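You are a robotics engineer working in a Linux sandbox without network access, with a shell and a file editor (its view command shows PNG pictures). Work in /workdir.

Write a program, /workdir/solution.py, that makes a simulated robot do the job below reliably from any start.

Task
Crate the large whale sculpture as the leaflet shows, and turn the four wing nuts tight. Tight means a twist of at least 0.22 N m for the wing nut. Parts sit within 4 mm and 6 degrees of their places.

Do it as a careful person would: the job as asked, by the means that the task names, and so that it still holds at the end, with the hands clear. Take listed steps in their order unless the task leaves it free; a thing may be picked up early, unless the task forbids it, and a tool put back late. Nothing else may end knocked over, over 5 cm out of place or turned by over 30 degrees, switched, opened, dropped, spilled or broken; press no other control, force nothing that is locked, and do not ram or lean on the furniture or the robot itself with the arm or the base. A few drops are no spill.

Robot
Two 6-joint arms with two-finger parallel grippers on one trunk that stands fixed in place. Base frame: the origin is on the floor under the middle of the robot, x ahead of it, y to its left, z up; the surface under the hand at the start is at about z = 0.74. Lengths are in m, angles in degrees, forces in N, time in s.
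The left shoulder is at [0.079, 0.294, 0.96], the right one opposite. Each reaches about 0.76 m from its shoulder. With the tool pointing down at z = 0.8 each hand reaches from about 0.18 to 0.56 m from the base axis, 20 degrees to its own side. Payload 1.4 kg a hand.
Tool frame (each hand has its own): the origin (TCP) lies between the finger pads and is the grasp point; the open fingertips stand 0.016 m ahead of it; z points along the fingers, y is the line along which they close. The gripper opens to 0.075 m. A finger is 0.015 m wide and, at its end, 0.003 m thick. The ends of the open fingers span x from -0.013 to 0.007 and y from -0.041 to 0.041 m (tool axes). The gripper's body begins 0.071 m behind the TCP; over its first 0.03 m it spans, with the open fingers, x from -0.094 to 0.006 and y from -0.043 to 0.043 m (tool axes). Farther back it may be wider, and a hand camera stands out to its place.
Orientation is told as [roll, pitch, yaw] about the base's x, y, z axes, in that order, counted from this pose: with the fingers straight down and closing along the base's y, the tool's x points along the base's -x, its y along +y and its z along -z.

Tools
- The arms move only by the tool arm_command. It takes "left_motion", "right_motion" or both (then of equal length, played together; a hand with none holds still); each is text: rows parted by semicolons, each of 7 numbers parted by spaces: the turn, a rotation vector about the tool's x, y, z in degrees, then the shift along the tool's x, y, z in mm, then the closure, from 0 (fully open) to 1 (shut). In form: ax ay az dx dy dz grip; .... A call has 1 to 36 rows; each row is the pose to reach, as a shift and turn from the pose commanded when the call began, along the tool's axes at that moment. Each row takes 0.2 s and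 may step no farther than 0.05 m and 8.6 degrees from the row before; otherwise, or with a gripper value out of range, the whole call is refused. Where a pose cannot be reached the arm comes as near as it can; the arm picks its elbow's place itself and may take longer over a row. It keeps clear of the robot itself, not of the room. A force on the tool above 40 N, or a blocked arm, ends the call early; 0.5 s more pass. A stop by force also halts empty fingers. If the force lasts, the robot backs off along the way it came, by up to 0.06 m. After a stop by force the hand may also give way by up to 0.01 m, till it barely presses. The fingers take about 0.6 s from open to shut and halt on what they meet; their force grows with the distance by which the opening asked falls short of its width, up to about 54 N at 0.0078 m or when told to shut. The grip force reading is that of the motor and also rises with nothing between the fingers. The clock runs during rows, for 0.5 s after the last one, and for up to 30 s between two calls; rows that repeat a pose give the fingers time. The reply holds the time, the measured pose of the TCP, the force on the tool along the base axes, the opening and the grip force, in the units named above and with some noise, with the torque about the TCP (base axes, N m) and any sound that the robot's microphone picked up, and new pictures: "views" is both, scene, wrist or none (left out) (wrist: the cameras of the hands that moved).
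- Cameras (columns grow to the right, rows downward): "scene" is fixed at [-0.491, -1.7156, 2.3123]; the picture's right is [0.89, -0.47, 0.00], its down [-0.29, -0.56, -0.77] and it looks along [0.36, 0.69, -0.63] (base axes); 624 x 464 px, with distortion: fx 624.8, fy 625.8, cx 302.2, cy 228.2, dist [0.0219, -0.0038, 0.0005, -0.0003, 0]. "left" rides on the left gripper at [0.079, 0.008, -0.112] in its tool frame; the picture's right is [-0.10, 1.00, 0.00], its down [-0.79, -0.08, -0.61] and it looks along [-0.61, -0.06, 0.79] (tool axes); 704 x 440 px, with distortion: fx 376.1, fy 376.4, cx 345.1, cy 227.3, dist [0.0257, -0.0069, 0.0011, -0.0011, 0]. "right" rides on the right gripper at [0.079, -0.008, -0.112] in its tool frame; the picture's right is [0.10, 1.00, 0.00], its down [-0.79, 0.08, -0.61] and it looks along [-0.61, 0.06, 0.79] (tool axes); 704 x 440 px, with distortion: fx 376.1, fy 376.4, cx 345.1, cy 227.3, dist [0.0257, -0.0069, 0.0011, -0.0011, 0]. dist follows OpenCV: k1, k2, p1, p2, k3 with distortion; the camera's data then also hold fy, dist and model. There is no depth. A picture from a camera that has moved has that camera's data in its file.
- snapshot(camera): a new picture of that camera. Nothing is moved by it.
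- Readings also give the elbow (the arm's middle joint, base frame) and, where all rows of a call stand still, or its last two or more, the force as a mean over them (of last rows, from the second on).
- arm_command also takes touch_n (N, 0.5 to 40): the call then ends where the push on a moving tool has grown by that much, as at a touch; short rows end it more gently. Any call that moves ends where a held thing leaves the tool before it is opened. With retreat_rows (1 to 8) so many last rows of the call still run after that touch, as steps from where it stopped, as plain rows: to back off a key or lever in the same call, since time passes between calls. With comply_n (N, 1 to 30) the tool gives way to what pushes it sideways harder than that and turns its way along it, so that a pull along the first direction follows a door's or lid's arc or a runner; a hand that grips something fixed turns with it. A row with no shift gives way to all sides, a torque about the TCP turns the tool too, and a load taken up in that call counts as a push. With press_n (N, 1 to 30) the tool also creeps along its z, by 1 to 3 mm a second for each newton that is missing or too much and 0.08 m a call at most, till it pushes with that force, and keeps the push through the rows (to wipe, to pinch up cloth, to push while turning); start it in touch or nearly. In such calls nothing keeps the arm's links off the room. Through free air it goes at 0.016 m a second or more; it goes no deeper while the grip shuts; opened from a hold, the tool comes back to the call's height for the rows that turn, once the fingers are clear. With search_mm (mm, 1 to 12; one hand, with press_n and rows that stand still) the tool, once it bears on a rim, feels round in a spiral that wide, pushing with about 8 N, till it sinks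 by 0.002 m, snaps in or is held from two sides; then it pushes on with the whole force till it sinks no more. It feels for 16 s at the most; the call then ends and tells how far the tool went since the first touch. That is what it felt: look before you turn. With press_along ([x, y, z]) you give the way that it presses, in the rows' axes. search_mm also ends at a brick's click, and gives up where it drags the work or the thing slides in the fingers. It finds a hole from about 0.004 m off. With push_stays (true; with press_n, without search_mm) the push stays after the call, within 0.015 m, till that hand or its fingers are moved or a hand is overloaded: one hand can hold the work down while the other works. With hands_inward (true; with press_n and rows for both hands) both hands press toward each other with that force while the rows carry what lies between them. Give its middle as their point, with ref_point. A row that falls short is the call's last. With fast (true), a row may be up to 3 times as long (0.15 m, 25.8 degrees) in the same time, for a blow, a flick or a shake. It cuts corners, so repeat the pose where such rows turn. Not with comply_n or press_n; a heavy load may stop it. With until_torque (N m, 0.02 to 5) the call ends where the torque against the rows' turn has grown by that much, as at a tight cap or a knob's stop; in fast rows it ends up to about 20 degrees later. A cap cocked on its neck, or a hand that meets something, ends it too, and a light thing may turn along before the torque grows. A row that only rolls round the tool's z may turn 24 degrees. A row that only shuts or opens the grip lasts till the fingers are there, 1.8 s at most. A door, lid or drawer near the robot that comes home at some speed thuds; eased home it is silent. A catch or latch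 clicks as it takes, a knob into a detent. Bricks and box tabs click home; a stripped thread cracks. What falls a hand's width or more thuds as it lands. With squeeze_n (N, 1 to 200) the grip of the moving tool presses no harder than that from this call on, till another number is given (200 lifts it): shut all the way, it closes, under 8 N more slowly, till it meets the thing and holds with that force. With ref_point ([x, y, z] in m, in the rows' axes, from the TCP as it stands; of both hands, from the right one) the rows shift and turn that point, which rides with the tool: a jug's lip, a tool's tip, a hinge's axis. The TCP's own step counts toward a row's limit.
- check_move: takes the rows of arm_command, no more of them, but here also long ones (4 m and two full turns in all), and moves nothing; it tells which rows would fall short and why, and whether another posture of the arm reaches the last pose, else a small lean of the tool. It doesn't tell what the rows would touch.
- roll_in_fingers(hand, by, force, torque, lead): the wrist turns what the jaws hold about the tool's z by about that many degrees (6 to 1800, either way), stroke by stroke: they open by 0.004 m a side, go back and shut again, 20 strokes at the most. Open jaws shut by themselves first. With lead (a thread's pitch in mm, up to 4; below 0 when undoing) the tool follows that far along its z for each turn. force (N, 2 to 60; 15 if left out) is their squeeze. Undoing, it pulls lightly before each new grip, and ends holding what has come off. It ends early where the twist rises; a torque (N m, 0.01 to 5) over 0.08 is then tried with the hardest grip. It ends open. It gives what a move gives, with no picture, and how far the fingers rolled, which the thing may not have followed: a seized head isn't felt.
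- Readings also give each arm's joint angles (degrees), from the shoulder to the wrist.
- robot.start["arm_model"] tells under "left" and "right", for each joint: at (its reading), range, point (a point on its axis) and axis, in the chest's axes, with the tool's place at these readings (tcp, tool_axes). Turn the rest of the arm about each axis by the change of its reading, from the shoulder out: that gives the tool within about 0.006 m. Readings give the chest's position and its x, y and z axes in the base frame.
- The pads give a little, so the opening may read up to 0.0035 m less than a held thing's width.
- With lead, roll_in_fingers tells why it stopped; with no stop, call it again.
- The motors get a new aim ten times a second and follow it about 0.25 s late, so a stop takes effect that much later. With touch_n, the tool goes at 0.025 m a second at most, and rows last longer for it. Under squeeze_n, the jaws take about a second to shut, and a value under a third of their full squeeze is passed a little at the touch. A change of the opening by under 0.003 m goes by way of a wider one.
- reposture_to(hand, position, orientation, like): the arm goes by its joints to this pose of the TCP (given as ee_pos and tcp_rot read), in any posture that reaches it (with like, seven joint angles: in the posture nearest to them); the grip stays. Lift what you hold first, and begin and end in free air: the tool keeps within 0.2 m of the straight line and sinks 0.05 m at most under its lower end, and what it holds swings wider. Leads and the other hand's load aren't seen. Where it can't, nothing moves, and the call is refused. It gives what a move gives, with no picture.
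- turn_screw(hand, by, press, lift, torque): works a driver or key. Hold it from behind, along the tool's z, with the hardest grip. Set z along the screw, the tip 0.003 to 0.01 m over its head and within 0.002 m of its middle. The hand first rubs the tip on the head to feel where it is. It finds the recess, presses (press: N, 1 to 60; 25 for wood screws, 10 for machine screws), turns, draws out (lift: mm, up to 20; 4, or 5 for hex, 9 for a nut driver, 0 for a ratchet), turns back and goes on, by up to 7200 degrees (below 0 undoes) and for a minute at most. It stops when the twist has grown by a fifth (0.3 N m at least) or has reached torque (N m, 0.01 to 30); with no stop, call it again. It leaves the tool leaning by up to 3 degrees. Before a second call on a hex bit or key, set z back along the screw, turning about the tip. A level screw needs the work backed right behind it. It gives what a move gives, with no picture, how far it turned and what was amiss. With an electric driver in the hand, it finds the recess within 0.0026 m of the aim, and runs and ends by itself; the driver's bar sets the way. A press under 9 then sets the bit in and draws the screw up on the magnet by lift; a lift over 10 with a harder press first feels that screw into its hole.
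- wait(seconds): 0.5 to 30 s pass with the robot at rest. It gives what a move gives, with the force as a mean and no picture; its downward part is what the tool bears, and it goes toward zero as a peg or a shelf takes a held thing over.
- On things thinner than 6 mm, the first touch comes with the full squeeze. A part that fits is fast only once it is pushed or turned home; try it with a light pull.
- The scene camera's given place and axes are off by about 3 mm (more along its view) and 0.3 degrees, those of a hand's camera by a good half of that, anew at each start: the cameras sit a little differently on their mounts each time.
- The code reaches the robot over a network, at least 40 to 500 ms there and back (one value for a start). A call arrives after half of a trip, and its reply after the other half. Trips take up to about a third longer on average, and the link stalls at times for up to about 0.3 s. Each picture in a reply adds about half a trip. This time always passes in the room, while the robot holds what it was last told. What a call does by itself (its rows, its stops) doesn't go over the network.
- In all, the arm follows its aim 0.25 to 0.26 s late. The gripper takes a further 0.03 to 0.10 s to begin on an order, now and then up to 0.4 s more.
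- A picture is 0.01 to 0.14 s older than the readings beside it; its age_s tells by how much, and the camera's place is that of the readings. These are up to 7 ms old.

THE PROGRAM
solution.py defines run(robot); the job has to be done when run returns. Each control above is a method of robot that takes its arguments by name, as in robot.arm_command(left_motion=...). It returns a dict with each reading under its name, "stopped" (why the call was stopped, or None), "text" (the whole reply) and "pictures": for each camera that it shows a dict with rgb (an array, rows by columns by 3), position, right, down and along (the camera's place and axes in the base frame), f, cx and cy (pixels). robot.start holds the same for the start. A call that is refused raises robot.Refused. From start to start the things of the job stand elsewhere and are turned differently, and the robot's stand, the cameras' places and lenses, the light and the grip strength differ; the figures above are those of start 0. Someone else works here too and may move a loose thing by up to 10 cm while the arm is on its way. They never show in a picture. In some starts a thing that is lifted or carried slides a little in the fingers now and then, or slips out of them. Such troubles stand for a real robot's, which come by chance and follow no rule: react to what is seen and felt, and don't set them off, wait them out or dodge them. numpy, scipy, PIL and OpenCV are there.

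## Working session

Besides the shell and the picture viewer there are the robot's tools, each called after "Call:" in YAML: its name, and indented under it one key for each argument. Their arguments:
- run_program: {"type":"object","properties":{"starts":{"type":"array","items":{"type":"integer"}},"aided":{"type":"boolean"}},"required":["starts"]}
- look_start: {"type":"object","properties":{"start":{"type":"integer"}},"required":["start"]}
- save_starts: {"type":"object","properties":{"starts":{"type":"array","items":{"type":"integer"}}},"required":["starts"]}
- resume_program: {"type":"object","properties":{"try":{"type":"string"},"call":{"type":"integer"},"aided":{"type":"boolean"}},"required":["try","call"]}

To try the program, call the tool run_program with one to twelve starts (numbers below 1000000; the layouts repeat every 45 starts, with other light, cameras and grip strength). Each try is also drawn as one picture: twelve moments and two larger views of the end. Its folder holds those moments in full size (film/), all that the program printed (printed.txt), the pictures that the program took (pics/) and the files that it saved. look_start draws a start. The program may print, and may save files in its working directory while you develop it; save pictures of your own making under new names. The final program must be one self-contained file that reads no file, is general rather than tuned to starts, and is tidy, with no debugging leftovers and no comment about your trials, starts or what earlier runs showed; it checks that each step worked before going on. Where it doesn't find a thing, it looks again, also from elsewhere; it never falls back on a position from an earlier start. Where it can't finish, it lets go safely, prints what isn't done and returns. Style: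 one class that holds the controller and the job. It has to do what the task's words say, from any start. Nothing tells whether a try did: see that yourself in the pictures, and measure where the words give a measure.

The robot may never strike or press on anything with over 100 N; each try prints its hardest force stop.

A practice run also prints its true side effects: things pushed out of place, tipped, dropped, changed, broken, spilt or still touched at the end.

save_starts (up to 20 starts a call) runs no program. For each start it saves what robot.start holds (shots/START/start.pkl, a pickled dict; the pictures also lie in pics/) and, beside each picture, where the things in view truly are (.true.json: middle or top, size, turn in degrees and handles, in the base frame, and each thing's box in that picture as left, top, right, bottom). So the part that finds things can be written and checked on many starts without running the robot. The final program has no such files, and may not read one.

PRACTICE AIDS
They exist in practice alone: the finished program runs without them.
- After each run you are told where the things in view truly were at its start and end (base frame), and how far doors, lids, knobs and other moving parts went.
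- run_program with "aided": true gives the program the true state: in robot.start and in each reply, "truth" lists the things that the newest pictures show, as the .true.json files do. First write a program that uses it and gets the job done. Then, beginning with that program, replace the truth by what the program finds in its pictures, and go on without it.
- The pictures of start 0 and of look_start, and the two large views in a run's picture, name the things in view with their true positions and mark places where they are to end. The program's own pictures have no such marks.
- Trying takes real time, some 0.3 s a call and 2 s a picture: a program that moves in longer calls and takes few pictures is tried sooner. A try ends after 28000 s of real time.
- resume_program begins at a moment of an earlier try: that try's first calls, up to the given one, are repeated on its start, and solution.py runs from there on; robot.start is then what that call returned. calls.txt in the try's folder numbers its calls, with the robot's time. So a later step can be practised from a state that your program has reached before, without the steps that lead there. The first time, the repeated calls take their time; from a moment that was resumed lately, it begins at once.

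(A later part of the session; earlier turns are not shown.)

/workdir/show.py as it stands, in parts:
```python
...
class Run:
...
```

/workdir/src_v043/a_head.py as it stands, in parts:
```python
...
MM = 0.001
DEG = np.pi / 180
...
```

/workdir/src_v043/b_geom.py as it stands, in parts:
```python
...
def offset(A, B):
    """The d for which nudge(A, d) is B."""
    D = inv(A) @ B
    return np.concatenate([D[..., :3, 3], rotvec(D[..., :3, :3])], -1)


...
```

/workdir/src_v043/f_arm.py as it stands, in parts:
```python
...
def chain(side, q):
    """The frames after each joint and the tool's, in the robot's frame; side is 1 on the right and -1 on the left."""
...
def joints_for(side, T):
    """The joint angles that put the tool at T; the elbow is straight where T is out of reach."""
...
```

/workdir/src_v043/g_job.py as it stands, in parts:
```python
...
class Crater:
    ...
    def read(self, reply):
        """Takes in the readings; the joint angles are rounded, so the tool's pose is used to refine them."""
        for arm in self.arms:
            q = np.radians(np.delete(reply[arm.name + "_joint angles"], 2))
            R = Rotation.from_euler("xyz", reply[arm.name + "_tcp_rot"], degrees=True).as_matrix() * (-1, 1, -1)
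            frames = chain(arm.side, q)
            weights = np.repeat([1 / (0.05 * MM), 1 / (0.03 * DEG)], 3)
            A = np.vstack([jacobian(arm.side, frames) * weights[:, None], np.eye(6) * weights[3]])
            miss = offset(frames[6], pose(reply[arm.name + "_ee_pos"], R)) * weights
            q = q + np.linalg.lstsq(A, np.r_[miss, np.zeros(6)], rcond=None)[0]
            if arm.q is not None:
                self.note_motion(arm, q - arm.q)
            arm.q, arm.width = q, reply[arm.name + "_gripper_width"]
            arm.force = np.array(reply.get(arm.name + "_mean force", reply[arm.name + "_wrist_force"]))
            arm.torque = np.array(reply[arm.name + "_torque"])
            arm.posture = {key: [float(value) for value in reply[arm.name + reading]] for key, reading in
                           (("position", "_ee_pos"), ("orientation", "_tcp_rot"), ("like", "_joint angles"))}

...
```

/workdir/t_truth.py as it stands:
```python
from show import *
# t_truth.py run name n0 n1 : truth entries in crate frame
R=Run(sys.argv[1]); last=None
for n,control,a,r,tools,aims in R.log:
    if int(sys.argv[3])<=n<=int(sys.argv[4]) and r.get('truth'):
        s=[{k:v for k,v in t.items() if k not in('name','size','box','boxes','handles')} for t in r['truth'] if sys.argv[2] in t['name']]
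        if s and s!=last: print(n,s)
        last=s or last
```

```bash
cd /workdir && sed -n 330,807p src/g_job.py
```

```text
    def plausible(self, views, blank, part, places, turns):
        """The poses, of all turns at all places, at which the pictures show the part's colour."""
        core = apply(turns, part.shape.core)
        central = core[0, np.argmin(norm(core[0, :, :2]))] * EZ
        ring = central + np.c_[circle(0.25 * part.shape.half[:2].min(), n=5), np.zeros(5)]
        coloured, mat = self.colour_votes(views, blank, part, places[:, None] + ring)
        places = places[(coloured > 0.1) & (mat < 0.7)]
        tries = []
        for T, points in zip(turns, core):
            left = places
            for count, least, most in ((5, 0.3, 0.5), (16, 0.5, 0.26)):
                coloured, mat = self.colour_votes(views, blank, part, left[:, None] + points[:count])
                left = left[(coloured > least) & (mat < most)]
            tries.append(shifted(T, left))
        return np.concatenate(tries)

    def refine(self, views, part, T, pitch, others, masks):
        """Fits a rough find to some views."""
        shape = part.shape
        swing = min(pitch / norm(shape.half[:2]) / DEG, 12)
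        rise, tilt = (1.0, 0.3) if T[2, 2] > 0.999 else (4.0, 4.0)
        cov = spread(np.array([pitch / MM, pitch / MM, rise]), np.array([tilt, tilt, swing]), T[:3, :3].T)
        blurs, reaches = ((2, 1), (3, 2, 2)) if len(views) == 1 else ((4, 3, 2), (6, 5, 4, 3))
        start = climb(lambda tries, blur: self.support(views, shape, tries, blur, masks), T, cov, blurs, 120)[0]
        return fit_shape(views, shape, T, 2 * cov, others, reaches, start).T

    def rate(self, views, blank, part, T, others):
        """Weighs what all views say for the pose T and for those that look nearly like it, and gives the best."""
        shape, cov, fits = part.shape, spread(2.2, 0.7), []
        for view, mask in zip(views, blank):
            if len(visible_edges(view, shape, T, others)[0]) > 25:
                start = climb(lambda tries, blur: self.support([view], shape, tries, blur, [mask]), T, cov, (3, 1), 100)[0]
                near = max((fit_shape([view], shape, T, cov, others, (3, 2), s) for s in (start, T)), key=lambda f: f.share)
                fits.append([fit_shape([view], shape, near.T @ guise, cov, others, (2,)) for guise in part.guises])
        if not fits:
            return Record(T=T, merit=0.0, share=0.0, lead=0.0)
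        seen, share = np.moveaxis([[(f.seen, f.share) for f in row] for row in fits], -1, 0)
        merits = (seen * (share - 0.6)).sum(0)
        k = merits.argmax()
        weights = seen[:, k] * share[:, k] ** 6 + 1e-9
        T = T @ part.guises[k]
        T = nudge(T, weights @ offset(T, np.array([row[k].T for row in fits])) / weights.sum())
        return Record(T=T, merit=merits[k], share=seen[:, k] @ share[:, k] / (seen[:, k].sum() + 1),
                      lead=merits[k] - np.delete(merits, k).max(initial=0))

    @staticmethod
    def resting(T, shift_mm, turn_deg):
        """The covariance of a thing that rests on something level."""
        return spread(np.array([shift_mm, shift_mm, 0.4]), np.array([0.25, 0.25, turn_deg]), T[:3, :3].T)

    def find_base(self, view):
        """Searches one view for the base while the arm's errors are still unknown."""
        shape, H = self.kit.base.shape, self.sight_jacobian(view.arm, self.base)
        S = H @ self.P @ H.T + spread(1, 0.1)
        tries = nudge(pose(), np.random.default_rng(0).standard_normal((30000, 6)) @ np.linalg.cholesky(S).T * 1.1)
        coloured, mat = self.colour_votes([view], [view.free], self.kit.base, apply(tries, PLATE_POINTS))
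        tries = tries[(coloured > 0.35) & (mat < 0.15)]
        if not len(tries):
            return False
        scores = self.support([view], shape, tries, 8)
        near = np.linalg.inv(np.linalg.inv(S) + np.linalg.inv(spread(np.array([8, 8, 15]), np.array([3, 3, 3]))))
        fits = []
        for _ in range(10):
            T = tries[scores.argmax()]
            scores[norm(tries[:, :2, 3] - T[:2, 3]) < 12 * MM] = 0
            start = climb(lambda tries, blur: self.support([view], shape, tries, blur), T, near, (6, 4, 3, 2))[0]
            fits.append(fit_shape([view], shape, pose(), S, (), (6, 4, 3, 2, 2), start))
        best = max(fits, key=lambda f: f.share * f.seen / (f.seen + 100))
        return best.seen > 200 and self.track(view, self.base, 0.6, best.T).found

    # ------------------------------------------------------------ keeping clear

    def balls(self, arm, q, width, held=False):
        """Balls that cover the hand and forearm at the readings q, with points on what the hand holds."""
        frames = self.frames(arm, q)
        local, radii = spread_hand(arm.balls, width)
        if held and arm.held:
            shape = arm.held.part.shape
            local, radii = np.vstack([local, apply(arm.held.T, shape.skin)]), np.r_[radii, shape.radii]
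        middles, more = arm_balls(frames)
        return np.concatenate([apply(frames[6], local), middles], -2), np.r_[radii, more]

    def clearance(self, arm, q, width, scenery, held=False, beside=None):
        """The least gap, up to 40 mm, between the arm and anything else, for each posture in q.
        beside holds the postures of the other arm to reckon with, if not its present one."""
        middles, radii = self.balls(arm, q, width, held)
        gaps = gaps_to([(self.room, pose()), (self.stand, self.root(arm)), *scenery], middles, radii, 40 * MM)
        gaps = np.minimum(gaps, middles[..., 2] - self.floor - radii + 1 * MM).min(-1)
        # The robot keeps its own distance from its body, and goes by its readings in that.
        local, sizes = spread_hand(arm.balls[::3], width)
        gaps = np.minimum(gaps, gaps_to([(self.stand, pose())], apply(chain(arm.side, q)[6], local), sizes + 8 * MM, 40 * MM).min(-1))
        other = self.other(arm)
        others, sizes = self.balls(other, np.atleast_2d(other.q if beside is None else beside), other.width, True)
        mine, its = (radii > 7 * MM) | (radii < 2 * MM), (sizes > 7 * MM) | (sizes < 2 * MM)
        apart = cdist(others[:, its].reshape(-1, 3), middles[..., mine, :].reshape(-1, 3)) - np.tile(sizes[its], len(others))[:, None]
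        return np.minimum(gaps, (apart.min(0).reshape(*gaps.shape, -1) - radii[mine]).min(-1) - 20 * MM)

    def obstacles(self, *but):
        return self.scenery(*but, *[a.held for a in self.arms if a.held]) + self.ghosts

    # ------------------------------------------------------------ moving

    def send(self, arm, aims, grip=None, **options):
        """Sends joint aims as rows. Returns why the motion was stopped, if it was."""
        arm.grip = arm.grip if grip is None else grip
        poses = chain(arm.side, np.array(aims))[6]
        while len(poses):
            steps = offset(arm.aim, poses[:36])
            turned = np.cumsum(norm(offset(np.concatenate([[arm.aim], poses[:len(steps) - 1]]), poses[:36])[:, 3:]))
            steps = steps[turned < 175 * DEG]
            rows = np.c_[steps[:, 3:] / DEG, steps[:, :3] / MM, np.full(len(steps), arm.grip)]
            text = ";".join(" ".join(f"{v:.3f}" for v in row) for row in rows)
            reply = self.call("arm_command", **{arm.name + "_motion": text}, **options)
            short = "out of reach" in reply["text"] and np.abs(steps).max() > 1e-4
            if reply["stopped"] or short:
                arm.aim = chain(arm.side, arm.q)[6]
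                if not reply["stopped"]:
                    self.take_up_aim(arm)
                self.feel_hold(arm)
                return reply["stopped"] or FELL_SHORT
            arm.aim, poses = poses[len(steps) - 1], poses[len(steps):]
        return None

    def take_up_aim(self, arm):
        """Makes the pose that the arm has reached the one from which its next rows count."""
        arm.aim, arm.sag = chain(arm.side, arm.q)[6], np.zeros(6)
        with suppress(self.robot.Refused):
            self.call("reposture_to", hand=arm.name, **arm.posture)

    def aim_of(self, arm):
        return joints_for(arm.side, arm.aim)

    def follow(self, arm, path, pace=45 * MM, grip=None, hold=0, **options):
        """Goes along a path of readings, at most pace a row."""
        path = np.vstack([arm.q, path])
        poses = chain(arm.side, path)[6]
        steps = offset(poses[:-1], poses[1:])
        pace = np.broadcast_to(pace, len(path))[1:]
        turns = np.maximum(norm(steps[:, 3:]), np.abs(np.diff(path, axis=0)).max(1))
        time = np.r_[0, np.cumsum(np.maximum(norm(steps[:, :3]) / pace, turns / (pace / MM * 0.11 + 2) / DEG))]
        count = max(1, int(np.ceil(time[-1] + min(time[-1] // 2, 2))))
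        marks = np.cumsum(np.minimum(np.minimum(np.arange(1, count + 1), np.arange(count, 0, -1)), 3))
        rows = np.stack([np.interp(marks / marks[-1] * time[-1], time, joint) for joint in path.T], 1)
        rows[-1] = path[-1]
        return self.drive(arm, rows, grip, hold, **options)

    def drive(self, arm, rows, grip=None, hold=0, push=None, wait=False, **options):
        """Goes through readings, one a row, aiming ahead of each joint by what its friction holds it back.
        push holds the force and torque, about the TCP, that the hand is to bear on something with in each row.
        With wait, the fingers are set before the arm moves."""
        aims, first, way = [], arm.q, np.clip((self.aim_of(arm) - arm.q - arm.sag) / friction(arm.side, arm.q), -1, 1)
        for last, q in zip([first, *rows], rows):
            way = np.where(np.abs(q - last) > 0.04 * DEG, np.sign(q - last), 0.7 * way if len(rows) == 1 else way)
            aims.append(q + arm.sag + friction(arm.side, q) * way)
        if push is not None:
            for k, wrench in enumerate(np.broadcast_to(push, (len(rows), 6))):
                frames = self.frames(arm, rows[k])
                aims[k] = aims[k] + (wrench.reshape(2, 3) @ frames[6][:3, :3]).ravel() @ jacobian(arm.side, frames) / STIFFNESS
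        aims = self.within_limits(arm, aims + aims[-1:] * hold, 3 if options.get("fast") else 1)
        stopped = self.send(arm, [self.aim_of(arm)] * bool(wait) + aims, grip, **options)
        if push is None and not stopped:
            self.learn_sag(arm, np.where(np.abs(arm.q - first) > 0.15 * DEG, way, np.nan))
        return stopped

    def within_limits(self, arm, aims, stride):
        """The aims, with more of them where a step would be too long for one row."""
        result = [self.aim_of(arm)]
        for q in aims:
            q = within_range(arm.side, q)
            for count in range(1, 99):
                between = np.linspace(result[-1], q, count + 1)
                poses = chain(arm.side, between)[6]
                if (norm(offset(poses[:-1], poses[1:]).reshape(-1, 2, 3)) < np.array([48 * MM, 8.3 * DEG]) * stride).all():
                    break
            result += list(between[1:])
        return result[1:]

    def learn_sag(self, arm, way):
        """What is left of the aim's lead beside friction is the load's doing."""
        lead, trail = self.aim_of(arm) - arm.q, friction(arm.side, arm.q)
        moving = np.where(np.isnan(way), arm.sag, lead - trail * np.nan_to_num(way))
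        arm.sag = np.clip(arm.sag + 0.3 * (moving - arm.sag), lead - 1.5 * trail, lead + 1.5 * trail).clip(-1.5 * DEG, 1.5 * DEG)

    def line(self, arm, goal, start=None):
        """The readings along the straight way of the tool to a goal."""
        start = self.tool(arm) if start is None else start
        step = offset(start, goal)
        count = 2 + int(max(norm(step[:3]) / (8 * MM), norm(step[3:]) / (4 * DEG)))
        return self.readings_for(arm, nudge(start, np.outer(np.arange(1, count + 1) / count, step)))

    def slide(self, arm, goal, pace=15 * MM, **options):
        return self.follow(arm, self.line(arm, goal), pace, **options)

    def settle(self, arm, goal, within, point=(0, 0, 0), tries=5):
        """Corrects the tool till a point that rides with it is within so many metres of where it belongs."""
        for attempt in range(tries + 1):
            miss = norm((apply(self.tool(arm), point) - apply(goal, point)) * (1, 1, 0.5))
            if miss < within or attempt == tries:
                return miss
            self.follow(arm, self.readings_for(arm, goal), 6 * MM)

    def set_opening(self, arm, width, **options):
        return self.send(arm, [self.aim_of(arm)], float(np.clip(1 - width / OPEN, 0, 1)), **options)

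    def raised(self, arm, q):
        """Postures above and behind q through which the arm may come to it or leave it."""
        T, result = self.tool(arm, q), []
        inward = unit((self.frames(arm, q)[0][:3, 3] - T[:3, 3]) * (1, 1, 0))
        for height in (T[2, 3] + 0.05, T[2, 3] + 0.11, 0.27):
            tries = shifted(T, EZ * max(height - T[2, 3], 0.02) + np.outer(np.arange(-2, 12) * 0.02, inward))
            postures = self.readings_for(arm, tries)
            costs = strain(postures) + np.abs(np.arange(-2, 12)) * 0.15
            if np.isfinite(costs.min()):
                result.append(postures[costs.argmin()])
        return result

    def escape(self, arm, q, width, scenery):
        """Small steps from the readings q toward open space."""
        ways = unit([(x, y, z) for x in (-1, 0, 1) for y in (-1, 0, 1) for z in (0, 1, 3) if x or y or z]) * 0.021
        path, gap = [q], self.clearance(arm, q, width, scenery, True)
        while gap < 25 * MM and len(path) < 7:
            tries = self.readings_for(arm, shifted(self.tool(arm, path[-1]), np.multiply.outer((1 / 3, 2 / 3, 1), ways)))
            gaps = self.clearance(arm, tries, width, scenery, True)
            usable = np.isfinite(strain(tries[-1])) & (gaps.min(0) > gap - 1 * MM)
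            if not usable.any():
                break
            best = np.where(usable, gaps.mean(0) + 0.3 * ways[:, 2], -np.inf).argmax()
            path, gap = path + [tries[-1, best]], gaps[-1, best]
        return path

    def detours(self, arm, q, width, scenery):
        """A few postures round the readings q toward which the room grows fastest."""
        sizes = np.outer(np.linspace(0.3, 2, 300), np.radians([8, 8, 8, 12, 12, 15]))
        steps = np.random.default_rng(0).standard_normal((300, 6)) * sizes
        steps = steps[np.isfinite(strain(q + steps))]
        gaps = self.clearance(arm, q + np.multiply.outer((0.15, 0.3, 0.6, 1), steps), width, scenery, True)
        return q + steps[np.argsort(-gaps.sum(0) - 3 * gaps.min(0))[:3]]

    def route(self, arm, goal, width):
        """The shortest of some ways through joint space that keeps clear, with the gap at each of its steps."""
        scenery, start = self.obstacles(), arm.q
        ends = self.tool(arm, np.array([start, goal]))[:, :3, 3]
        gaps_at_ends = self.clearance(arm, np.array([start, goal]), width, scenery, True)
        middles, known = [[], *[[np.radians([a, 5, 75, 75, 90, a])] for a in (0, 30)]], {}

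        def leg(a, b):
            key = (a.tobytes(), b.tobytes())
            if key not in known:
                length = norm(np.subtract(*self.tool(arm, np.array([a, b]))[:, :3, 3]))
                count = 2 + int(max(np.abs(b - a).max() / (3 * DEG), length / 0.012))
                path = a + np.outer(np.arange(1, count + 1) / count, b - a)
                gaps = self.clearance(arm, path, width, scenery, True)
                away = norm(self.tool(arm, path)[:, None, :3, 3] - ends)
                wanted = np.minimum((gaps_at_ends - 3 * MM + 0.2 * away).min(1), 28 * MM)
                known[key] = Record(path=path, gaps=gaps, spare=(gaps - wanted).min())
            return known[key]

        def exits(end, wide):
            firsts = [[end], self.escape(arm, end, width, scenery)]
            firsts = firsts[:1 + (len(firsts[1]) > 1)] + [[end, q] for q in (self.detours(arm, end, width, scenery) if wide else ())]
            return [first + more for first in firsts for more in [[]] + [[q] for q in self.raised(arm, first[-1])]]

        spare, best = -np.inf, None
        for wide in (False, True):
            outs, ins = exits(start, wide), exits(goal, wide)
            ways = [a + m + b[::-1] for a in outs for b in ins for m in middles]
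            ways.sort(key=lambda way: norm(np.diff(way, axis=0) * (1, 1, 1, 0.6, 0.5, 0.3)).sum() + 0.05 * len(way))
            for way in ways:
                pairs = list(zip(way, way[1:]))
                if spare < 0 and all(leg(a, b).spare > spare for a, b in [pairs[-1], *pairs]):
                    best = [leg(a, b) for a, b in pairs]
                    spare = min(part.spare for part in best)
            gaps = np.concatenate([part.gaps for part in best])
            if spare >= 0 or gaps.min() >= min(4 * MM, gaps_at_ends.min() - 3 * MM):
                return np.vstack([part.path for part in best]), gaps
        raise RuntimeError("there is no clear way for the " + arm.name + " arm")

    def make_room(self, arm, postures):
        """Parks the other arm if it is in the way of these postures."""
        near, parked = (self.clearance(arm, postures, OPEN, [], True, beside) for beside in (None, PARKED))
        if (near < np.minimum(parked, 15 * MM)).any() and not self.other(arm).held:
            self.park(self.other(arm))

    def travel(self, arm, goal, width=None):
        """Goes to the readings goal by a clear way, slowly where it is narrow, with the fingers set to a width first."""
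        other, load, width = self.other(arm), arm.held, arm.width if width is None else width
        if goal is not PARKED:
            if self.clearance(arm, goal, width, self.obstacles(), True, PARKED) < -6 * MM:
                raise RuntimeError(f"there is no room for the {arm.name} arm where it is to go")
            self.make_room(arm, goal)
        change, widest = not arm.held and abs(width - arm.width) > 2 * MM, max(width, arm.width)
        if change and self.clearance(arm, arm.q, widest, self.obstacles()) < 4 * MM:
            self.follow(arm, self.escape(arm, arm.q, widest, self.obstacles()), 12 * MM)
        for last in (goal is PARKED or self.parked(other) or other.held, True):
            try:
                path, gaps = self.route(arm, goal, width)
                pace = np.clip(8 * MM + 1.1 * np.r_[gaps[0], gaps], 12 * MM, 45 * MM)
                stopped = self.follow(arm, path, pace, 1 - width / OPEN if change else None, wait=change)
                if not stopped and self.arrive(arm, goal):
                    return
                raise RuntimeError(f"the {arm.name} arm was stopped on its way: {stopped or FELL_SHORT}")
            except RuntimeError:
                if last or arm.held is not load:
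                    raise
                self.park(other)

    def arrive(self, arm, goal):
        """Tells whether a free motion has ended near its goal; if it has not, the arm takes up its aim anew and tries once more."""
        def miss():
            return norm(self.tool(arm)[:3, 3] - self.tool(arm, goal)[:3, 3])

        if miss() > 12 * MM:
            blocked = norm(arm.force) > 7
            self.take_up_aim(arm)
            if not blocked:
                self.follow(arm, [goal], 10 * MM)
        return miss() < 20 * MM

    @staticmethod
    def parked(arm):
        return np.abs(PARKED - arm.q).max() < 4 * DEG

    def park(self, arm):
        """Folds the arm out of the way at its own side."""
        if not self.parked(arm):
            self.travel(arm, PARKED)

    def vantage(self, arm, points, ranges, slant, beside=None):
        """The best posture, or None, from which the camera sees these points; slant gives the cost of each line of sight."""
        target, other = points.mean(0), self.other(arm)
        heading = np.arctan2(*(target - self.frames(arm)[0][:3, 3])[1::-1])
        turns = np.array([tool_turn(heading / DEG + yaw, tilt) for yaw in range(-105, 106, 15) for tilt in range(-20, 56, 10)])
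        ray = arm.mount[:3, :3] @ unit([*((np.array((345, 95)) - arm.lens.c) / arm.lens.f), 1])
        tries = np.concatenate([pose(target - turns @ (arm.mount[:3, 3] + r * ray), turns) for r in ranges])
        postures = np.vstack([arm.q, self.readings_for(arm, tries)])
        postures = postures[np.isfinite(strain(postures))]
        cameras = self.tool(arm, postures) @ arm.mount
        sights = target - cameras[:, :3, 3]
        costs = (strain(postures) + slant(unit(sights)) + 0.1 * norm(postures - arm.q) + 0.2 * (norm(postures - arm.q) > 0)
                 + 4 * np.maximum(norm(sights) - ranges[0], 0))
        shown = self.sight(arm, cameras, points) > 0
        order = np.argsort(costs + 4 * (1 - shown.mean(1)))[:120]
        order = order[self.clearance(arm, postures[order], 0.02, self.obstacles(), True, beside) > 25 * MM]
        middles, radii = self.balls(other, other.q if beside is None else np.atleast_2d(beside)[-1], other.width)
        for k in order:
            eye = cameras[k, :3, 3]
            rays = unit(points - eye)
            along = np.clip((middles - eye) @ rays.T, 0, norm(points - eye))
            shown[k] &= (norm(middles[:, None] - eye - along[..., None] * rays) > radii[:, None] + 3 * MM).all(0)
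            for shape, T in self.obstacles():
                shown[k] &= ~hidden(shape, apply(inv(T), eye), apply(inv(T), points))
        order = order[shown[order].any(1)]
        return postures[min(order, key=lambda k: costs[k] + 4 * (1 - shown[k].mean()))] if len(order) else None

    def look_at(self, arm, points, ranges):
        """Takes the camera to a good place above some points; the view, or None if there is no such place."""
        goal = self.vantage(arm, np.atleast_2d(points), ranges, lambda sights: 4 * (1 + sights[:, 2]), PARKED)
        if goal is None:
            return None
        self.park(self.other(arm))
        self.travel(arm, goal, None if arm.held else 0.0)
        return self.picture(arm)

    # ------------------------------------------------------------ finding things

    def scan(self, points, wishes):
        """Takes the view that shows the most of the points that are wished for, and lessens the wish for these."""
        options = []
        for arm in self.arms:
            cameras = self.tool(arm, arm.lookouts) @ arm.mount
            some = np.flatnonzero(wishes > 0.02 * wishes.max())[::1 + len(points) // 500]
            gains = self.sight(arm, cameras, points[some]) @ wishes[some]
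            way = norm(arm.lookouts - arm.q) + 2.0 * (not self.parked(self.other(arm)))
            options += [(gains[k] / (1 + 0.15 * way[k]), arm, arm.lookouts[k]) for k in np.argsort(-gains)[:60]]
        for _, arm, goal in sorted(options, key=lambda option: -option[0]):
            if self.clearance(arm, goal, 0.0, self.obstacles(), True, PARKED) > 30 * MM:
                self.park(self.other(arm))
                self.travel(arm, goal, None if arm.held else 0.0)
                view = self.picture(arm)
                self.track(view, self.base)
                view.T = self.tool(arm) @ arm.mount
                shown = np.minimum(2 * self.sight(arm, view.T, points), 1)
                for shape, T in self.scenery():
                    shown[hidden(shape, apply(inv(T), view.T[:3, 3]), apply(inv(T), points))] *= 0.4
                wishes *= 1 - 0.8 * shown
                return view
        raise RuntimeError("no arm can get to a place to look from")

    def sight(self, arm, cameras, points):
        """How well each camera pose shows each point past the shut fingers, from 0 to 1."""
        local = apply(inv(cameras), points)
        steep = (cameras[..., None, 2, 3] - points[:, 2]) / norm(local)
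        inside = arm.lens.free[cells(arm.lens, pixels(arm.lens, local))] * (local[..., 2] > 0.05)
        inside *= ~self.under_platform(arm, cameras[..., None, :3, 3], points - cameras[..., None, :3, 3])
        return inside * np.clip(0.36 / norm(local), 0, 1) ** 2 * steep ** 2

    def keep_high(self, high):
        """While a tall thing may stand anywhere, the hands stay above its height."""
        self.floor = (TABLE + 90 * high) * MM

    def first_sight(self, arm):
        """Looks for the base, to learn the arm's errors."""
        for x, y, reach in ((0, 0, 0.45), (-0.06, -0.09, 0.45), (0.06, 0.09, 0.45), (0.08, -0.08, 0.35), (-0.08, 0.08, 0.35)):
            view = self.look_at(arm, (x, y, 0), (reach, reach + 0.05, reach - 0.05))
            if view and self.find_base(view):
                return
        raise RuntimeError("the " + arm.name + " hand's camera does not find the base")

    def inspect(self, views, parts, near, reach):
        """Takes a close look at the likeliest place, within about reach of near, that is neither bare nor explained.
        Adds the view to the others and gives the place."""
        points = grid(self.bench, 4 * MM, (TABLE + 3) * MM)
        bodies = [apply(T, corners) for shape, T in self.scenery() for corners in shape.corners]
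        worth, coloured = 1.0 * (gaps_to([(self.room, pose()), *self.scenery()], points, 0.0, 8 * MM) > 5 * MM), False
        for view in views:
            at, masks, known = cells(view, project(view, points)), self.colours(view), silhouette(view, bodies, 3)
            shown = (view.free[at] > 0) & (known[at] == 0)
            coloured = coloured | shown & np.any([masks[part.colour][at] for part in parts], 0)
            worth *= (1 - masks["mat"][at]) * np.where(shown & (norm(points - view.T[:3, 3]) < 0.28), 0.15, 1)
            worth *= np.where(norm(points - getattr(view, "target", EZ)) < 0.03, 0.1, 1)
        image = (worth * (0.3 + coloured)).reshape(len(np.unique(points[:, 1])), -1)
        worth = (cv2.GaussianBlur(image, (0, 0), 1.8) - 0.7 * cv2.GaussianBlur(image, (0, 0), 9)).ravel()
        target = points[(worth * np.exp(-(norm(points[:, :2] - near[:2]) / reach) ** 2)).argmax()]
        for arm in self.arms if target[1] > 0.06 else self.arms[::-1]:
            if view := self.look_at(arm, target + CUBE * (0.02, 0.02, 0), (0.21, 0.26, 0.32, 0.4)):
                self.track(view, self.base)
                view.T, view.target = self.tool(arm) @ arm.mount, target
                views.append(view)
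                break
        return target

    def survey(self):
        """Looks over the bench till all parts are found; those that are not count as lost."""
        kit, points = self.kit, grid(BENCH, 15 * MM, (TABLE + 2) * MM)
        wishes, views, missing = 1.0 * (distance(kit.base.shape, points) > 0), [], []
        self.keep_high(True)
        for arm in self.arms:
            self.first_sight(arm)
        for looks in (9, 1, 2, 2, 2, 2):
            views += [self.scan(points, wishes) for _ in range(looks)]
            for _ in range(2 if missing else 0):
                self.inspect(views, missing, np.zeros(3), 0.5)
            fine = grid(BENCH, 5 * MM, TABLE * MM)
            bare = np.any([self.colours(view)["mat"][cells(view, project(view, fine))] for view in views], 0)
            self.bench = np.percentile(fine[bare, :2], (0.3, 99.7), 0)
            missing = self.identify(views)
            self.keep_high(any(part is not kit.nut for part in missing))
            if not missing:
                break
            inside = (np.clip(points[:, :2], *self.bench) == points[:, :2]).all(1)
            mat = np.any([self.colours(view)["mat"][cells(view, project(view, points))] for view in views], 0)
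            wishes = np.where(mat, 0.05, 1) * inside * (gaps_to(self.scenery(), points, 0.0, 8 * MM) > 5 * MM) * (wishes + 0.05)
        self.keep_high(False)
        for name, (filled, empty) in kit.racks.items():
            if among(filled, missing):
                raise LookupError("the rack of " + name + " slats cannot be found")
            rack = self.of_kind(filled)[0]
            rack.part = empty
            for place in rack_places():
                slat = self.add_thing(getattr(kit, name), rack.T @ place, self.resting(rack.T, 3, 1))
                slat.rack, slat.place = rack, place
        for part in missing:
            self.add_thing(part, pose(-EZ), spread(1, 1)).lost = True

    def identify(self, views):
        """Searches the views for the parts that are not yet known, the large ones first; gives those still missing."""
        kit = self.kit
        wanted = [(kit.racks["long"][0], 1), (kit.racks["short"][0], 1), (kit.lid, 1), (kit.whale, 1), (kit.post, 4),
                  (kit.cradle, 2), (kit.nut, 4)]
        for part, count in wanted:
            for rests in (part.rests[:1], part.rests[1:]):
                missing = count - len(self.of_kind(part))
                for fit in self.detect(views, part, rests, self.bench + [[-0.015], [0.015]], missing) if missing and rests else ():
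                    self.add_thing(part, fit.T, self.resting(fit.T, 3, 2))
        return [part for part, count in wanted for _ in range(count - len(self.of_kind(part)))]

    def of_kind(self, part):
        return [thing for thing in self.things if thing.part is part]
```

```bash
cd /workdir && grep -v "settle" runs/043_start171/trace.txt | awk '{n=substr($1,2)+0} n>=775 && n<=850' | grep -v "track.* \(base\|post\|lid\) ok" | cut -c1-190; python show.py 043_start171 810-845 4 0.6 150,60,560,330
```

```text
[775 1591]   track right nut ok share 0.88 seen 88 sur 1 [-0.02  0.34  0.62 -0.05 -0.07  0.77]
[775 1591] tight [-63.2 118.1 101.2] F [ 0.  0. -1.] w 51.9
[775 1591] MOVE nut (-120.8 -24.1 -25.9|-0.0 0.0 82.7) r48s30/48:6.6 pinch [0. 0. 6.] to (63.0 118.0 106.9|0.0 0.0 0.0)
[777 1603]   track right nut ok share 0.90 seen 70 sur 0 [ 0.24 -0.42  0.01 -0.02 -0.02 -0.4 ]
[779 1607]   track right nut ok share 0.92 seen 79 sur 2 [-0.4  -0.42  0.29  0.07 -0.03 -0.17]
[782 1611] STOPPED arm_command stopped in row 2 (right hand): the force on the tool passed its limit at 45 N (the readings are from after the stop); the commanded pose is now the measured on
[783 1613] STOPPED arm_command stopped in row 2 (right hand): the force on the tool passed its limit at 45 N (the readings are from after the stop); the commanded pose is now the measured on
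[787 1617] TROUBLE RuntimeError('the fingers did not get hold of the nut') carry
[791 1625] detect nut 0.2s 
[791 1625] detect nut 0.1s
[791 1625] detect nut 0.0s
[791 1625] detect nut 2.7s
[791 1625] detect nut 2.2s
[791 1625] detect nut 0.0s
[791 1625] MOVE nut (-110.8 -11.1 -25.9|0.1 0.0 52.7) r54/54:4.1 pinch [ 0.  0. 13.] to (63.0 118.0 106.9|0.0 0.0 0.0)
[793 1639]   track right post NO share 0.51 seen 84 sur 3 [0. 0. 0. 0. 0. 0.]
[793 1639]   track right nut ok share 0.93 seen 101 sur 1 [ 1.04 -0.06  0.31 -0.16  0.15  0.43]
[795 1642]   track right nut ok share 0.93 seen 88 sur 0 [-0.19  0.04  0.12 -0.03 -0.05 -0.01]
[799 1646] grip w 34.8
[801 1648]   track right nut ok share 0.98 seen 61 sur 0 [ 0.08  0.01  0.13  0.1   0.35 -0.  ]
[803 1654]   track right nut ok share 0.91 seen 60 sur 0 [-0.09  0.09  0.16  0.58  0.09 -0.03]
[803 1654] peck [ 0.3 -2.7  8.2] [ 0.3 -2.7  8.1] F [-2. -1. -0.] w 34.8
[805 1656]   track right base NO share 0.50 seen 10 sur 2 [0. 0. 0. 0. 0. 0.]
[805 1656]   track right nut ok share 0.93 seen 61 sur 0 [-0.05  0.03 -0.04  0.31  0.11 -0.04]
[806 1659] peck [ 1.3 -1.8 -0.3] [ 1.3 -1.8 -0.3] F [-2. -1.  4.] w 34.8
[808 1662]   track right nut ok share 0.86 seen 61 sur 0 [-0.04  0.04  0.02  0.39  0.05 -0.04]
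[808 1662] peck [ 0.2  0.4 -5.1] [ 0.2  0.3 -5.1] F [-1. -1.  4.] w 34.8
[809 1664] swing [ 1.3 -1.3 -0.6] F [-6.  0.  3.] w 34.8
[810 1666] bottom [ 1.1 -0.1 -0.4] [0.2 0.3 0.1] F [-2. -1. -1.] w 34.8
[813 1670] STROKE right (63.0 118.0 106.9|0.0 0.0 48.0) 135 tilt 45
[815 1678]   track right nut ok share 0.91 seen 84 sur 1 [ 0.03  0.09 -0.19  0.01  0.65  2.23]
[818 1683] twist 6.2 0 -0.09 [ 4.5  1.7 15.8] [-1.9 -0.9  1. ] F [5. 2. 1.] w 2.7
[819 1685] twist 6.2 27 -0.01 [ -8.1 -10.6   8. ] [ 3.2 -1.8 -3. ] F [4. 2. 3.] w 2.7
[824 1692]   track right base NO share 0.30 seen 12 sur 0 [0. 0. 0. 0. 0. 0.]
[824 1692]   track right post NO share 0.03 seen 22 sur 0 [0. 0. 0. 0. 0. 0.]
[824 1692]   track right lid NO share 0.36 seen 125 sur 9 [0. 0. 0. 0. 0. 0.]
[824 1692]   track right nut NO share 0.45 seen 103 sur 18 [0. 0. 0. 0. 0. 0.]
[825 1693] twist 5.8 0 -0.02 [ 1.  -8.6  6.4] [ 0.6 -0.6 -1.1] F [4. 1. 1.] w 4.7
[826 1695] STOPPED arm_command stopped in row 4 (right hand): the torque grew by the amount asked; the commanded pose is now the measured one
[826 1695] twist 5.8 6 0.03 [-55.6 -22.2 -13.6] [  6.5 -11.   -6.3] F [-4. -1.  2.] w 4.8
[827 1696] STOPPED arm_command stopped in row 2 (right hand): the torque grew by the amount asked; the commanded pose is now the measured one
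[827 1696] twist 5.8 6 -0.22 [-49.8 -15.7 -15.7] [ 7.6 -9.3 -4.3] F [-2.  1. -2.] w 4.7
[828 1698] twist 5.8 27 -0.09 [13.2 -5.6  7.5] [ 1.   3.  -2.4] F [ 5.  4. -4.] w 4.6
[829 1699] SHORT ["right hand out of reach, approached as far as the arm can: row 1 (row 1: the arm can't take that pose from this posture; short by 0.0 m and 6.0 degrees)"]
[835 1706]   track right base NO share 0.24 seen 13 sur 0 [0. 0. 0. 0. 0. 0.]
[835 1706]   track right lid NO share 0.35 seen 127 sur 7 [0. 0. 0. 0. 0. 0.]
[835 1706]   track right nut NO share 0.43 seen 57 sur 68 [0. 0. 0. 0. 0. 0.]
[838 1710]   track right lid NO share 0.38 seen 155 sur 21 [0. 0. 0. 0. 0. 0.]
[838 1710]   track right nut NO share 0.48 seen 75 sur 0 [0. 0. 0. 0. 0. 0.]
[838 1710] tight [ 63.  118.  100.7] F [ 1.  1. -0.] w 52.1
[838 1710] TROUBLE RuntimeError('a nut has come off its rod') advance
[842 1718] detect nut 0.0s
[842 1718] detect nut 0.0s
[842 1718] detect nut 0.0s
[842 1718] detect nut 0.1s
[842 1718] detect nut 0.1s
[842 1718] detect nut 0.0s
[842 1718] detect nut 0.0s
[842 1718] detect nut 0.8s
```

View /workdir/tmp/a.png

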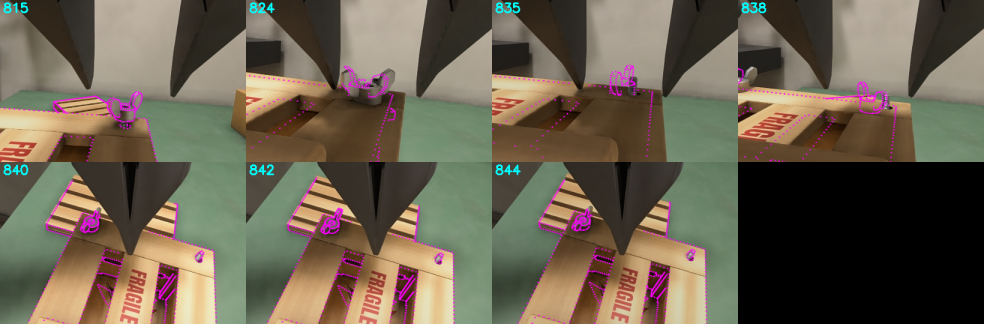

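```bash
cd /workdir && cat > q.py <<'E'
from show import *
R=Run(sys.argv[1]); k=int(sys.argv[4]); side=(-1,1)[k]; nm=('left','right')[k]
for e in R.log:
    if int(sys.argv[2])<=e[0]<=int(sys.argv[3]):
        r=e[3]; q=np.radians(np.delete(r[nm+'_joint angles'],2)); aim=e[5][k]
        rows=e[2].get(nm+'_motion','').count(';')+1
        txt=r['text']; i=txt.find('out of reach')
        print(e[0],e[1][:7],rows,[x for x in e[2] if 'motion' not in x],'q',np.round(q/DEG,1),'aimq',np.round((joints_for(side,aim)-q)/DEG,1),'off',np.round(offset(aim,chain(side,q)[6])[:3]/MM,1),'F',r[nm+'_wrist_force'],'w',r[nm+'_gripper_width'],(r['stopped'] or '')[20:70],txt[i:i+150] if i>0 else '')
E
cp q.py t_calls.py; python t_calls.py 043_start171 809 840 1; sed -n '/def call/,/def /p' harness.py
```

```text
809 arm_com 5 [] q [ 38.2  47.3  68.8  42.5 137.2  59.6] aimq [ 1.1 -0.5  3.9 -1.9 -1.5 -0.9] off [-22.4   2.1   0.8] F [-6.3, 0.2, 2.6] w 0.0348  
810 arm_com 5 [] q [ 38.6  46.7  70.1  41.  137.2  58.8] aimq [-1.2 -0.2  1.9 -0.4 -0.2 -0.1] off [ -2.1  11.8 -10.8] F [-2.2, -0.9, -0.6] w 0.0348  
811 arm_com 4 [] q [ 39.3  60.9  41.9  70.9 141.6  78.6] aimq [ -0.3 -16.8  30.8 -32.3  -3.6 -20.7] off [4.3 0.  6.9] F [1.8, 3.4, 2.5] w 0.0348  
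812 arm_com 1 [] q [ 39.3  60.9  42.2  70.1 141.6  78.2] aimq [ 0.6 -2.5  4.6 -3.2  0.8 -0.5] off [-0.4  1.   4.4] F [1.0, 1.1, 0.5] w 0.043  
813 arm_com 5 [] q [ 42.1  67.   25.4  84.5 141.9  82.9] aimq [ -2.2  -8.6  21.4 -17.6   0.5  -5.2] off [ -2.7   5.6 -28.1] F [-0.8, -1.6, 1.0] w 0.043  
814 arm_com 33 [] q [ 15.2  48.8  55.4  61.2  47.  -59.1] aimq [ 27.8  13.1 -20.   18.2  95.7 142. ] off [-37.4 -28.2  36.8] F [-2.9, -0.1, 0.2] w 0.052  
815 arm_com 1 ['views'] q [ 15.2  48.8  55.4  61.2  47.  -59.1] aimq [ 0.6 -1.   2.4 -1.  -0.4 -0.4] off [ 0.5 -6.8 -4.7] F [-1.2, 0.7, 0.7] w 0.052  
816 arm_com 5 [] q [ 17.9  51.2  56.8  54.9  46.8 -55.8] aimq [-2.1 -3.4  1.   5.3 -0.2 -3.7] off [-2.7 -8.6 30.8] F [-0.5, -0.5, 1.0] w 0.052  
817 arm_com 3 ['fast'] q [ 17.4  64.   33.5  76.5  43.4 -69.9] aimq [  0.9 -13.7  25.7 -22.6   2.8  13.6] off [ 2.5 -5.5 -1.1] F [-0.6, 0.0, 0.5] w 0.052  
818 arm_com 1 [] q [ 17.5  66.   31.7  77.4  42.2 -69.6] aimq [-0.  -4.7  5.5 -3.1  0.8 -1. ] off [ 9.4 -1.  11.7] F [5.6, 1.3, -0.2] w 0.0027  
819 arm_com 10 ['fast', 'until_torque'] q [ 35.8  63.8  32.6  79.  133.7  73.1] aimq [ -18.3   -2.5    4.6   -4.7  -90.7 -143.7] off [13.7 -1.1 -4.8] F [4.1, 2.4, 3.1] w 0.0027  
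820 arm_com 9 ['fast'] q [ 17.1  65.4  31.2  78.3  43.9 -70. ] aimq [ 19.8  -5.6   8.4  -6.   87.  144.4] off [-5.5 -7.9  9.5] F [-3.7, -0.6, -0.7] w 0.0519  
821 arm_com 1 ['views'] q [ 17.   66.2  31.4  77.9  43.9 -70. ] aimq [ 0.3 -5.   6.  -3.8 -0.6 -0.6] off [15.6 -2.2  9.2] F [6.4, 1.6, 0.6] w 0.0519  
822 arm_com 1 ['views'] q [ 17.   66.1  31.5  77.2  43.9 -70. ] aimq [ 0.3 -4.9  5.9 -3.1 -0.6 -0.6] off [14.6 -4.6  9.1] F [6.9, 1.8, -0.1] w 0.0519  
823 arm_com 1 ['views'] q [ 17.   65.3  31.   76.2  43.8 -70. ] aimq [ 0.3 -4.1  6.4 -2.1 -0.5 -0.6] off [ 6.  -9.7  3.4] F [6.4, 0.4, 2.3] w 0.0519  
824 arm_com 1 ['views'] q [ 17.   65.1  31.3  75.9  43.6 -70. ] aimq [ 0.3 -3.9  6.1 -1.8 -0.3 -0.6] off [ 5.  -9.9  3.2] F [6.9, 1.6, 1.4] w 0.0521  
825 arm_com 1 [] q [ 17.   64.5  32.6  75.3  43.2 -70. ] aimq [ 0.3 -3.3  4.8 -1.2  0.1 -0.6] off [ 4.6 -8.4  3.8] F [3.3, 1.1, 1.3] w 0.0047  
826 arm_com 10 ['fast', 'until_torque'] q [ 20.   36.4  81.4  17.2  56.9 -30.5] aimq [ -2.7  24.8 -44.   56.9 -13.6 -40.1] off [-36.1 -27.7 -15.3] F [-3.8, -1.1, 1.9] w 0.0048 ght hand): the torque grew by the amount asked; th 
827 arm_com 8 ['fast', 'until_torque'] q [ 20.7  34.8  83.6  17.4  59.3 -28.8] aimq [-0.7  1.5 -2.2 -0.2 -2.5 -1.7] off [ 5.3  6.8 -3.1] F [-2.5, 0.7, -1.5] w 0.0047 ght hand): the torque grew by the amount asked; th 
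828 arm_com 8 ['fast', 'until_torque'] q [ 36.1  61.8  38.4  74.7 128.5  73.5] aimq [ -15.4  -27.    45.2  -57.3  -69.2 -102.3] off [56.  23.8 13.7] F [4.6, 3.9, -3.9] w 0.0046  
829 arm_com 9 ['fast'] q [ 36.   61.5  37.7  74.1 128.7  73.5] aimq [ 0.8 -1.7  2.1 -1.9  2.2  1. ] off [ 5.1 -3.7  7.3] F [2.3, 2.0, 1.9] w 0.0522  out of reach, approached as far as the arm can: row 1 (row 1: the arm can't take that pose from this posture; short by 0.0 m and 6.0 degrees)
right jo
830 repostu 1 ['hand', 'position', 'orientation', 'like'] q [ 36.   61.4  37.8  73.9 128.7  73.5] aimq [-0.   0.1 -0.1  0.2  0.   0. ] off [-0.   0.3 -0.2] F [1.2, 0.4, 1.1] w 0.0522  
831 arm_com 9 ['fast'] q [ 17.1  63.5  35.5  76.4  44.1 -69.9] aimq [ 18.9  -2.    2.2  -2.3  84.6 143.4] off [-6.5 -8.   2.7] F [-4.8, -0.1, -0.7] w 0.0522  
832 arm_com 1 ['views'] q [ 17.   63.5  34.7  76.9  44.1 -69.9] aimq [-0.1 -0.8  1.3 -1.5 -0.6 -0.1] off [2.8 1.9 1.3] F [5.8, 1.2, 0.5] w 0.0522  
833 arm_com 1 ['views'] q [ 17.   63.5  34.7  76.4  44.  -69.9] aimq [-0.1 -0.8  1.3 -1.  -0.5 -0.1] off [2.  0.2 1.5] F [3.7, 0.4, 1.8] w 0.0522  
834 arm_com 1 ['views'] q [ 16.9  63.5  34.6  76.2  43.7 -69.9] aimq [-0.  -0.8  1.4 -0.8 -0.2 -0.1] off [ 1.  -0.9  0.8] F [6.2, 0.5, 2.8] w 0.0522  
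835 arm_com 1 ['views'] q [ 16.9  63.5  34.6  76.2  43.7 -69.9] aimq [-0.  -0.8  1.4 -0.8 -0.2 -0.1] off [ 1.  -0.9  0.8] F [6.0, 0.4, 2.6] w 0.0521  
836 arm_com 1 [] q [ 16.9  63.5  34.6  76.1  43.7 -69.9] aimq [-0.  -0.8  1.4 -0.7 -0.2 -0.1] off [ 0.9 -1.3  0.8] F [4.8, 0.1, 2.0] w 0.0521  
837 arm_com 7 [] q [ 14.4  62.9  31.4  82.2  43.4 -73.4] aimq [ 2.5 -0.2  4.6 -6.8  0.1  3.4] off [  3.2   2.3 -28.5] F [-0.5, 0.7, -0.1] w 0.0521  
838 arm_com 1 ['views'] q [ 14.4  62.9  31.4  82.2  43.4 -73.4] aimq [-0.3 -0.7  0.6 -0.4 -0.6  0. ] off [2.6 0.4 3.6] F [0.5, 0.1, -0.3] w 0.0521  
839 arm_com 16 [] q [ 29.7  33.6  65.4  76.8  90.  -64.1] aimq [-15.6  28.6 -33.4   5.  -47.2  -9.3] off [ -3.3  94.7 -54.9] F [-5.0, -2.0, -1.3] w 0.0  
840 arm_com 1 ['views'] q [ 29.7  33.6  65.4  76.6  90.  -64.1] aimq [-0.4  0.7 -1.1  0.  -0.2 -0.5] off [-0.3  4.9 -0.1] F [-2.0, -0.7, -0.5] w 0.0  
    def call(self,control,**a):
        self.flush_view()
        if time.time()-self.t0>WALL: raise ValueError('wall limit')
        r=Crater.call(self,control,**a); self.n+=1; self.clock=r['clock']
        self.log.append((self.n,control,a,{k:v for k,v in r.items() if k!='pictures'},[self.tool(x) for x in self.arms],[x.aim for x in self.arms]))
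        if r.get('stopped'): self.say('STOPPED',control,r['stopped'])
        if 'out of reach' in r['text']: self.say('SHORT',[l for l in r['text'].split('\n') if 'out of reach' in l])
        if 'sound' in r['text'].lower(): self.say('SOUND',[l for l in r['text'].split('\n') if 'sound' in l.lower()])
        return r
    def picture(self,arm):
```

```bash
cd /workdir && python show.py 043_start171 815,824,835,838 2 1.0; ls runs/043_start171/film; python t_truth.py 043_start171 "lid" 800 845;  python t_truth.py 043_start171 "nut" 810 975 | cut -c1-600 | head -12
```

```text
00_0s.png
01_54s.png
02_148s.png
03_216s.png
04_338s.png
05_520s.png
06_807s.png
07_1047s.png
08_1292s.png
09_1511s.png
10_1872s.png
11_2289s.png
800 [{'centre': [0.461, -0.163, 0.872], 'yaw': -90.0, 'tilt': 0, 'foot_top_z': [0.856, 0.888]}]
818 [{'centre': [0.461, -0.164, 0.872], 'yaw': -90.0, 'tilt': 0, 'foot_top_z': [0.856, 0.888]}]
819 [{'centre': [0.46, -0.164, 0.872], 'yaw': -90.0, 'tilt': 0, 'foot_top_z': [0.856, 0.888]}]
820 [{'centre': [0.461, -0.164, 0.872], 'yaw': -90.0, 'tilt': 0, 'foot_top_z': [0.856, 0.888]}]
825 [{'centre': [0.461, -0.163, 0.872], 'yaw': -90.0, 'tilt': 0, 'foot_top_z': [0.856, 0.888]}]
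826 [{'centre': [0.456, -0.163, 0.878], 'yaw': -90.0, 'tilt': 4, 'foot_top_z': [0.856, 0.9]}]
827 [{'centre': [0.455, -0.165, 0.876], 'yaw': -90.0, 'tilt': 3, 'foot_top_z': [0.856, 0.896]}]
828 [{'centre': [0.461, -0.164, 0.872], 'yaw': -90.0, 'tilt': 0, 'foot_top_z': [0.856, 0.888]}]
831 [{'centre': [0.461, -0.163, 0.872], 'yaw': -90.0, 'tilt': 0, 'foot_top_z': [0.856, 0.888]}]
```

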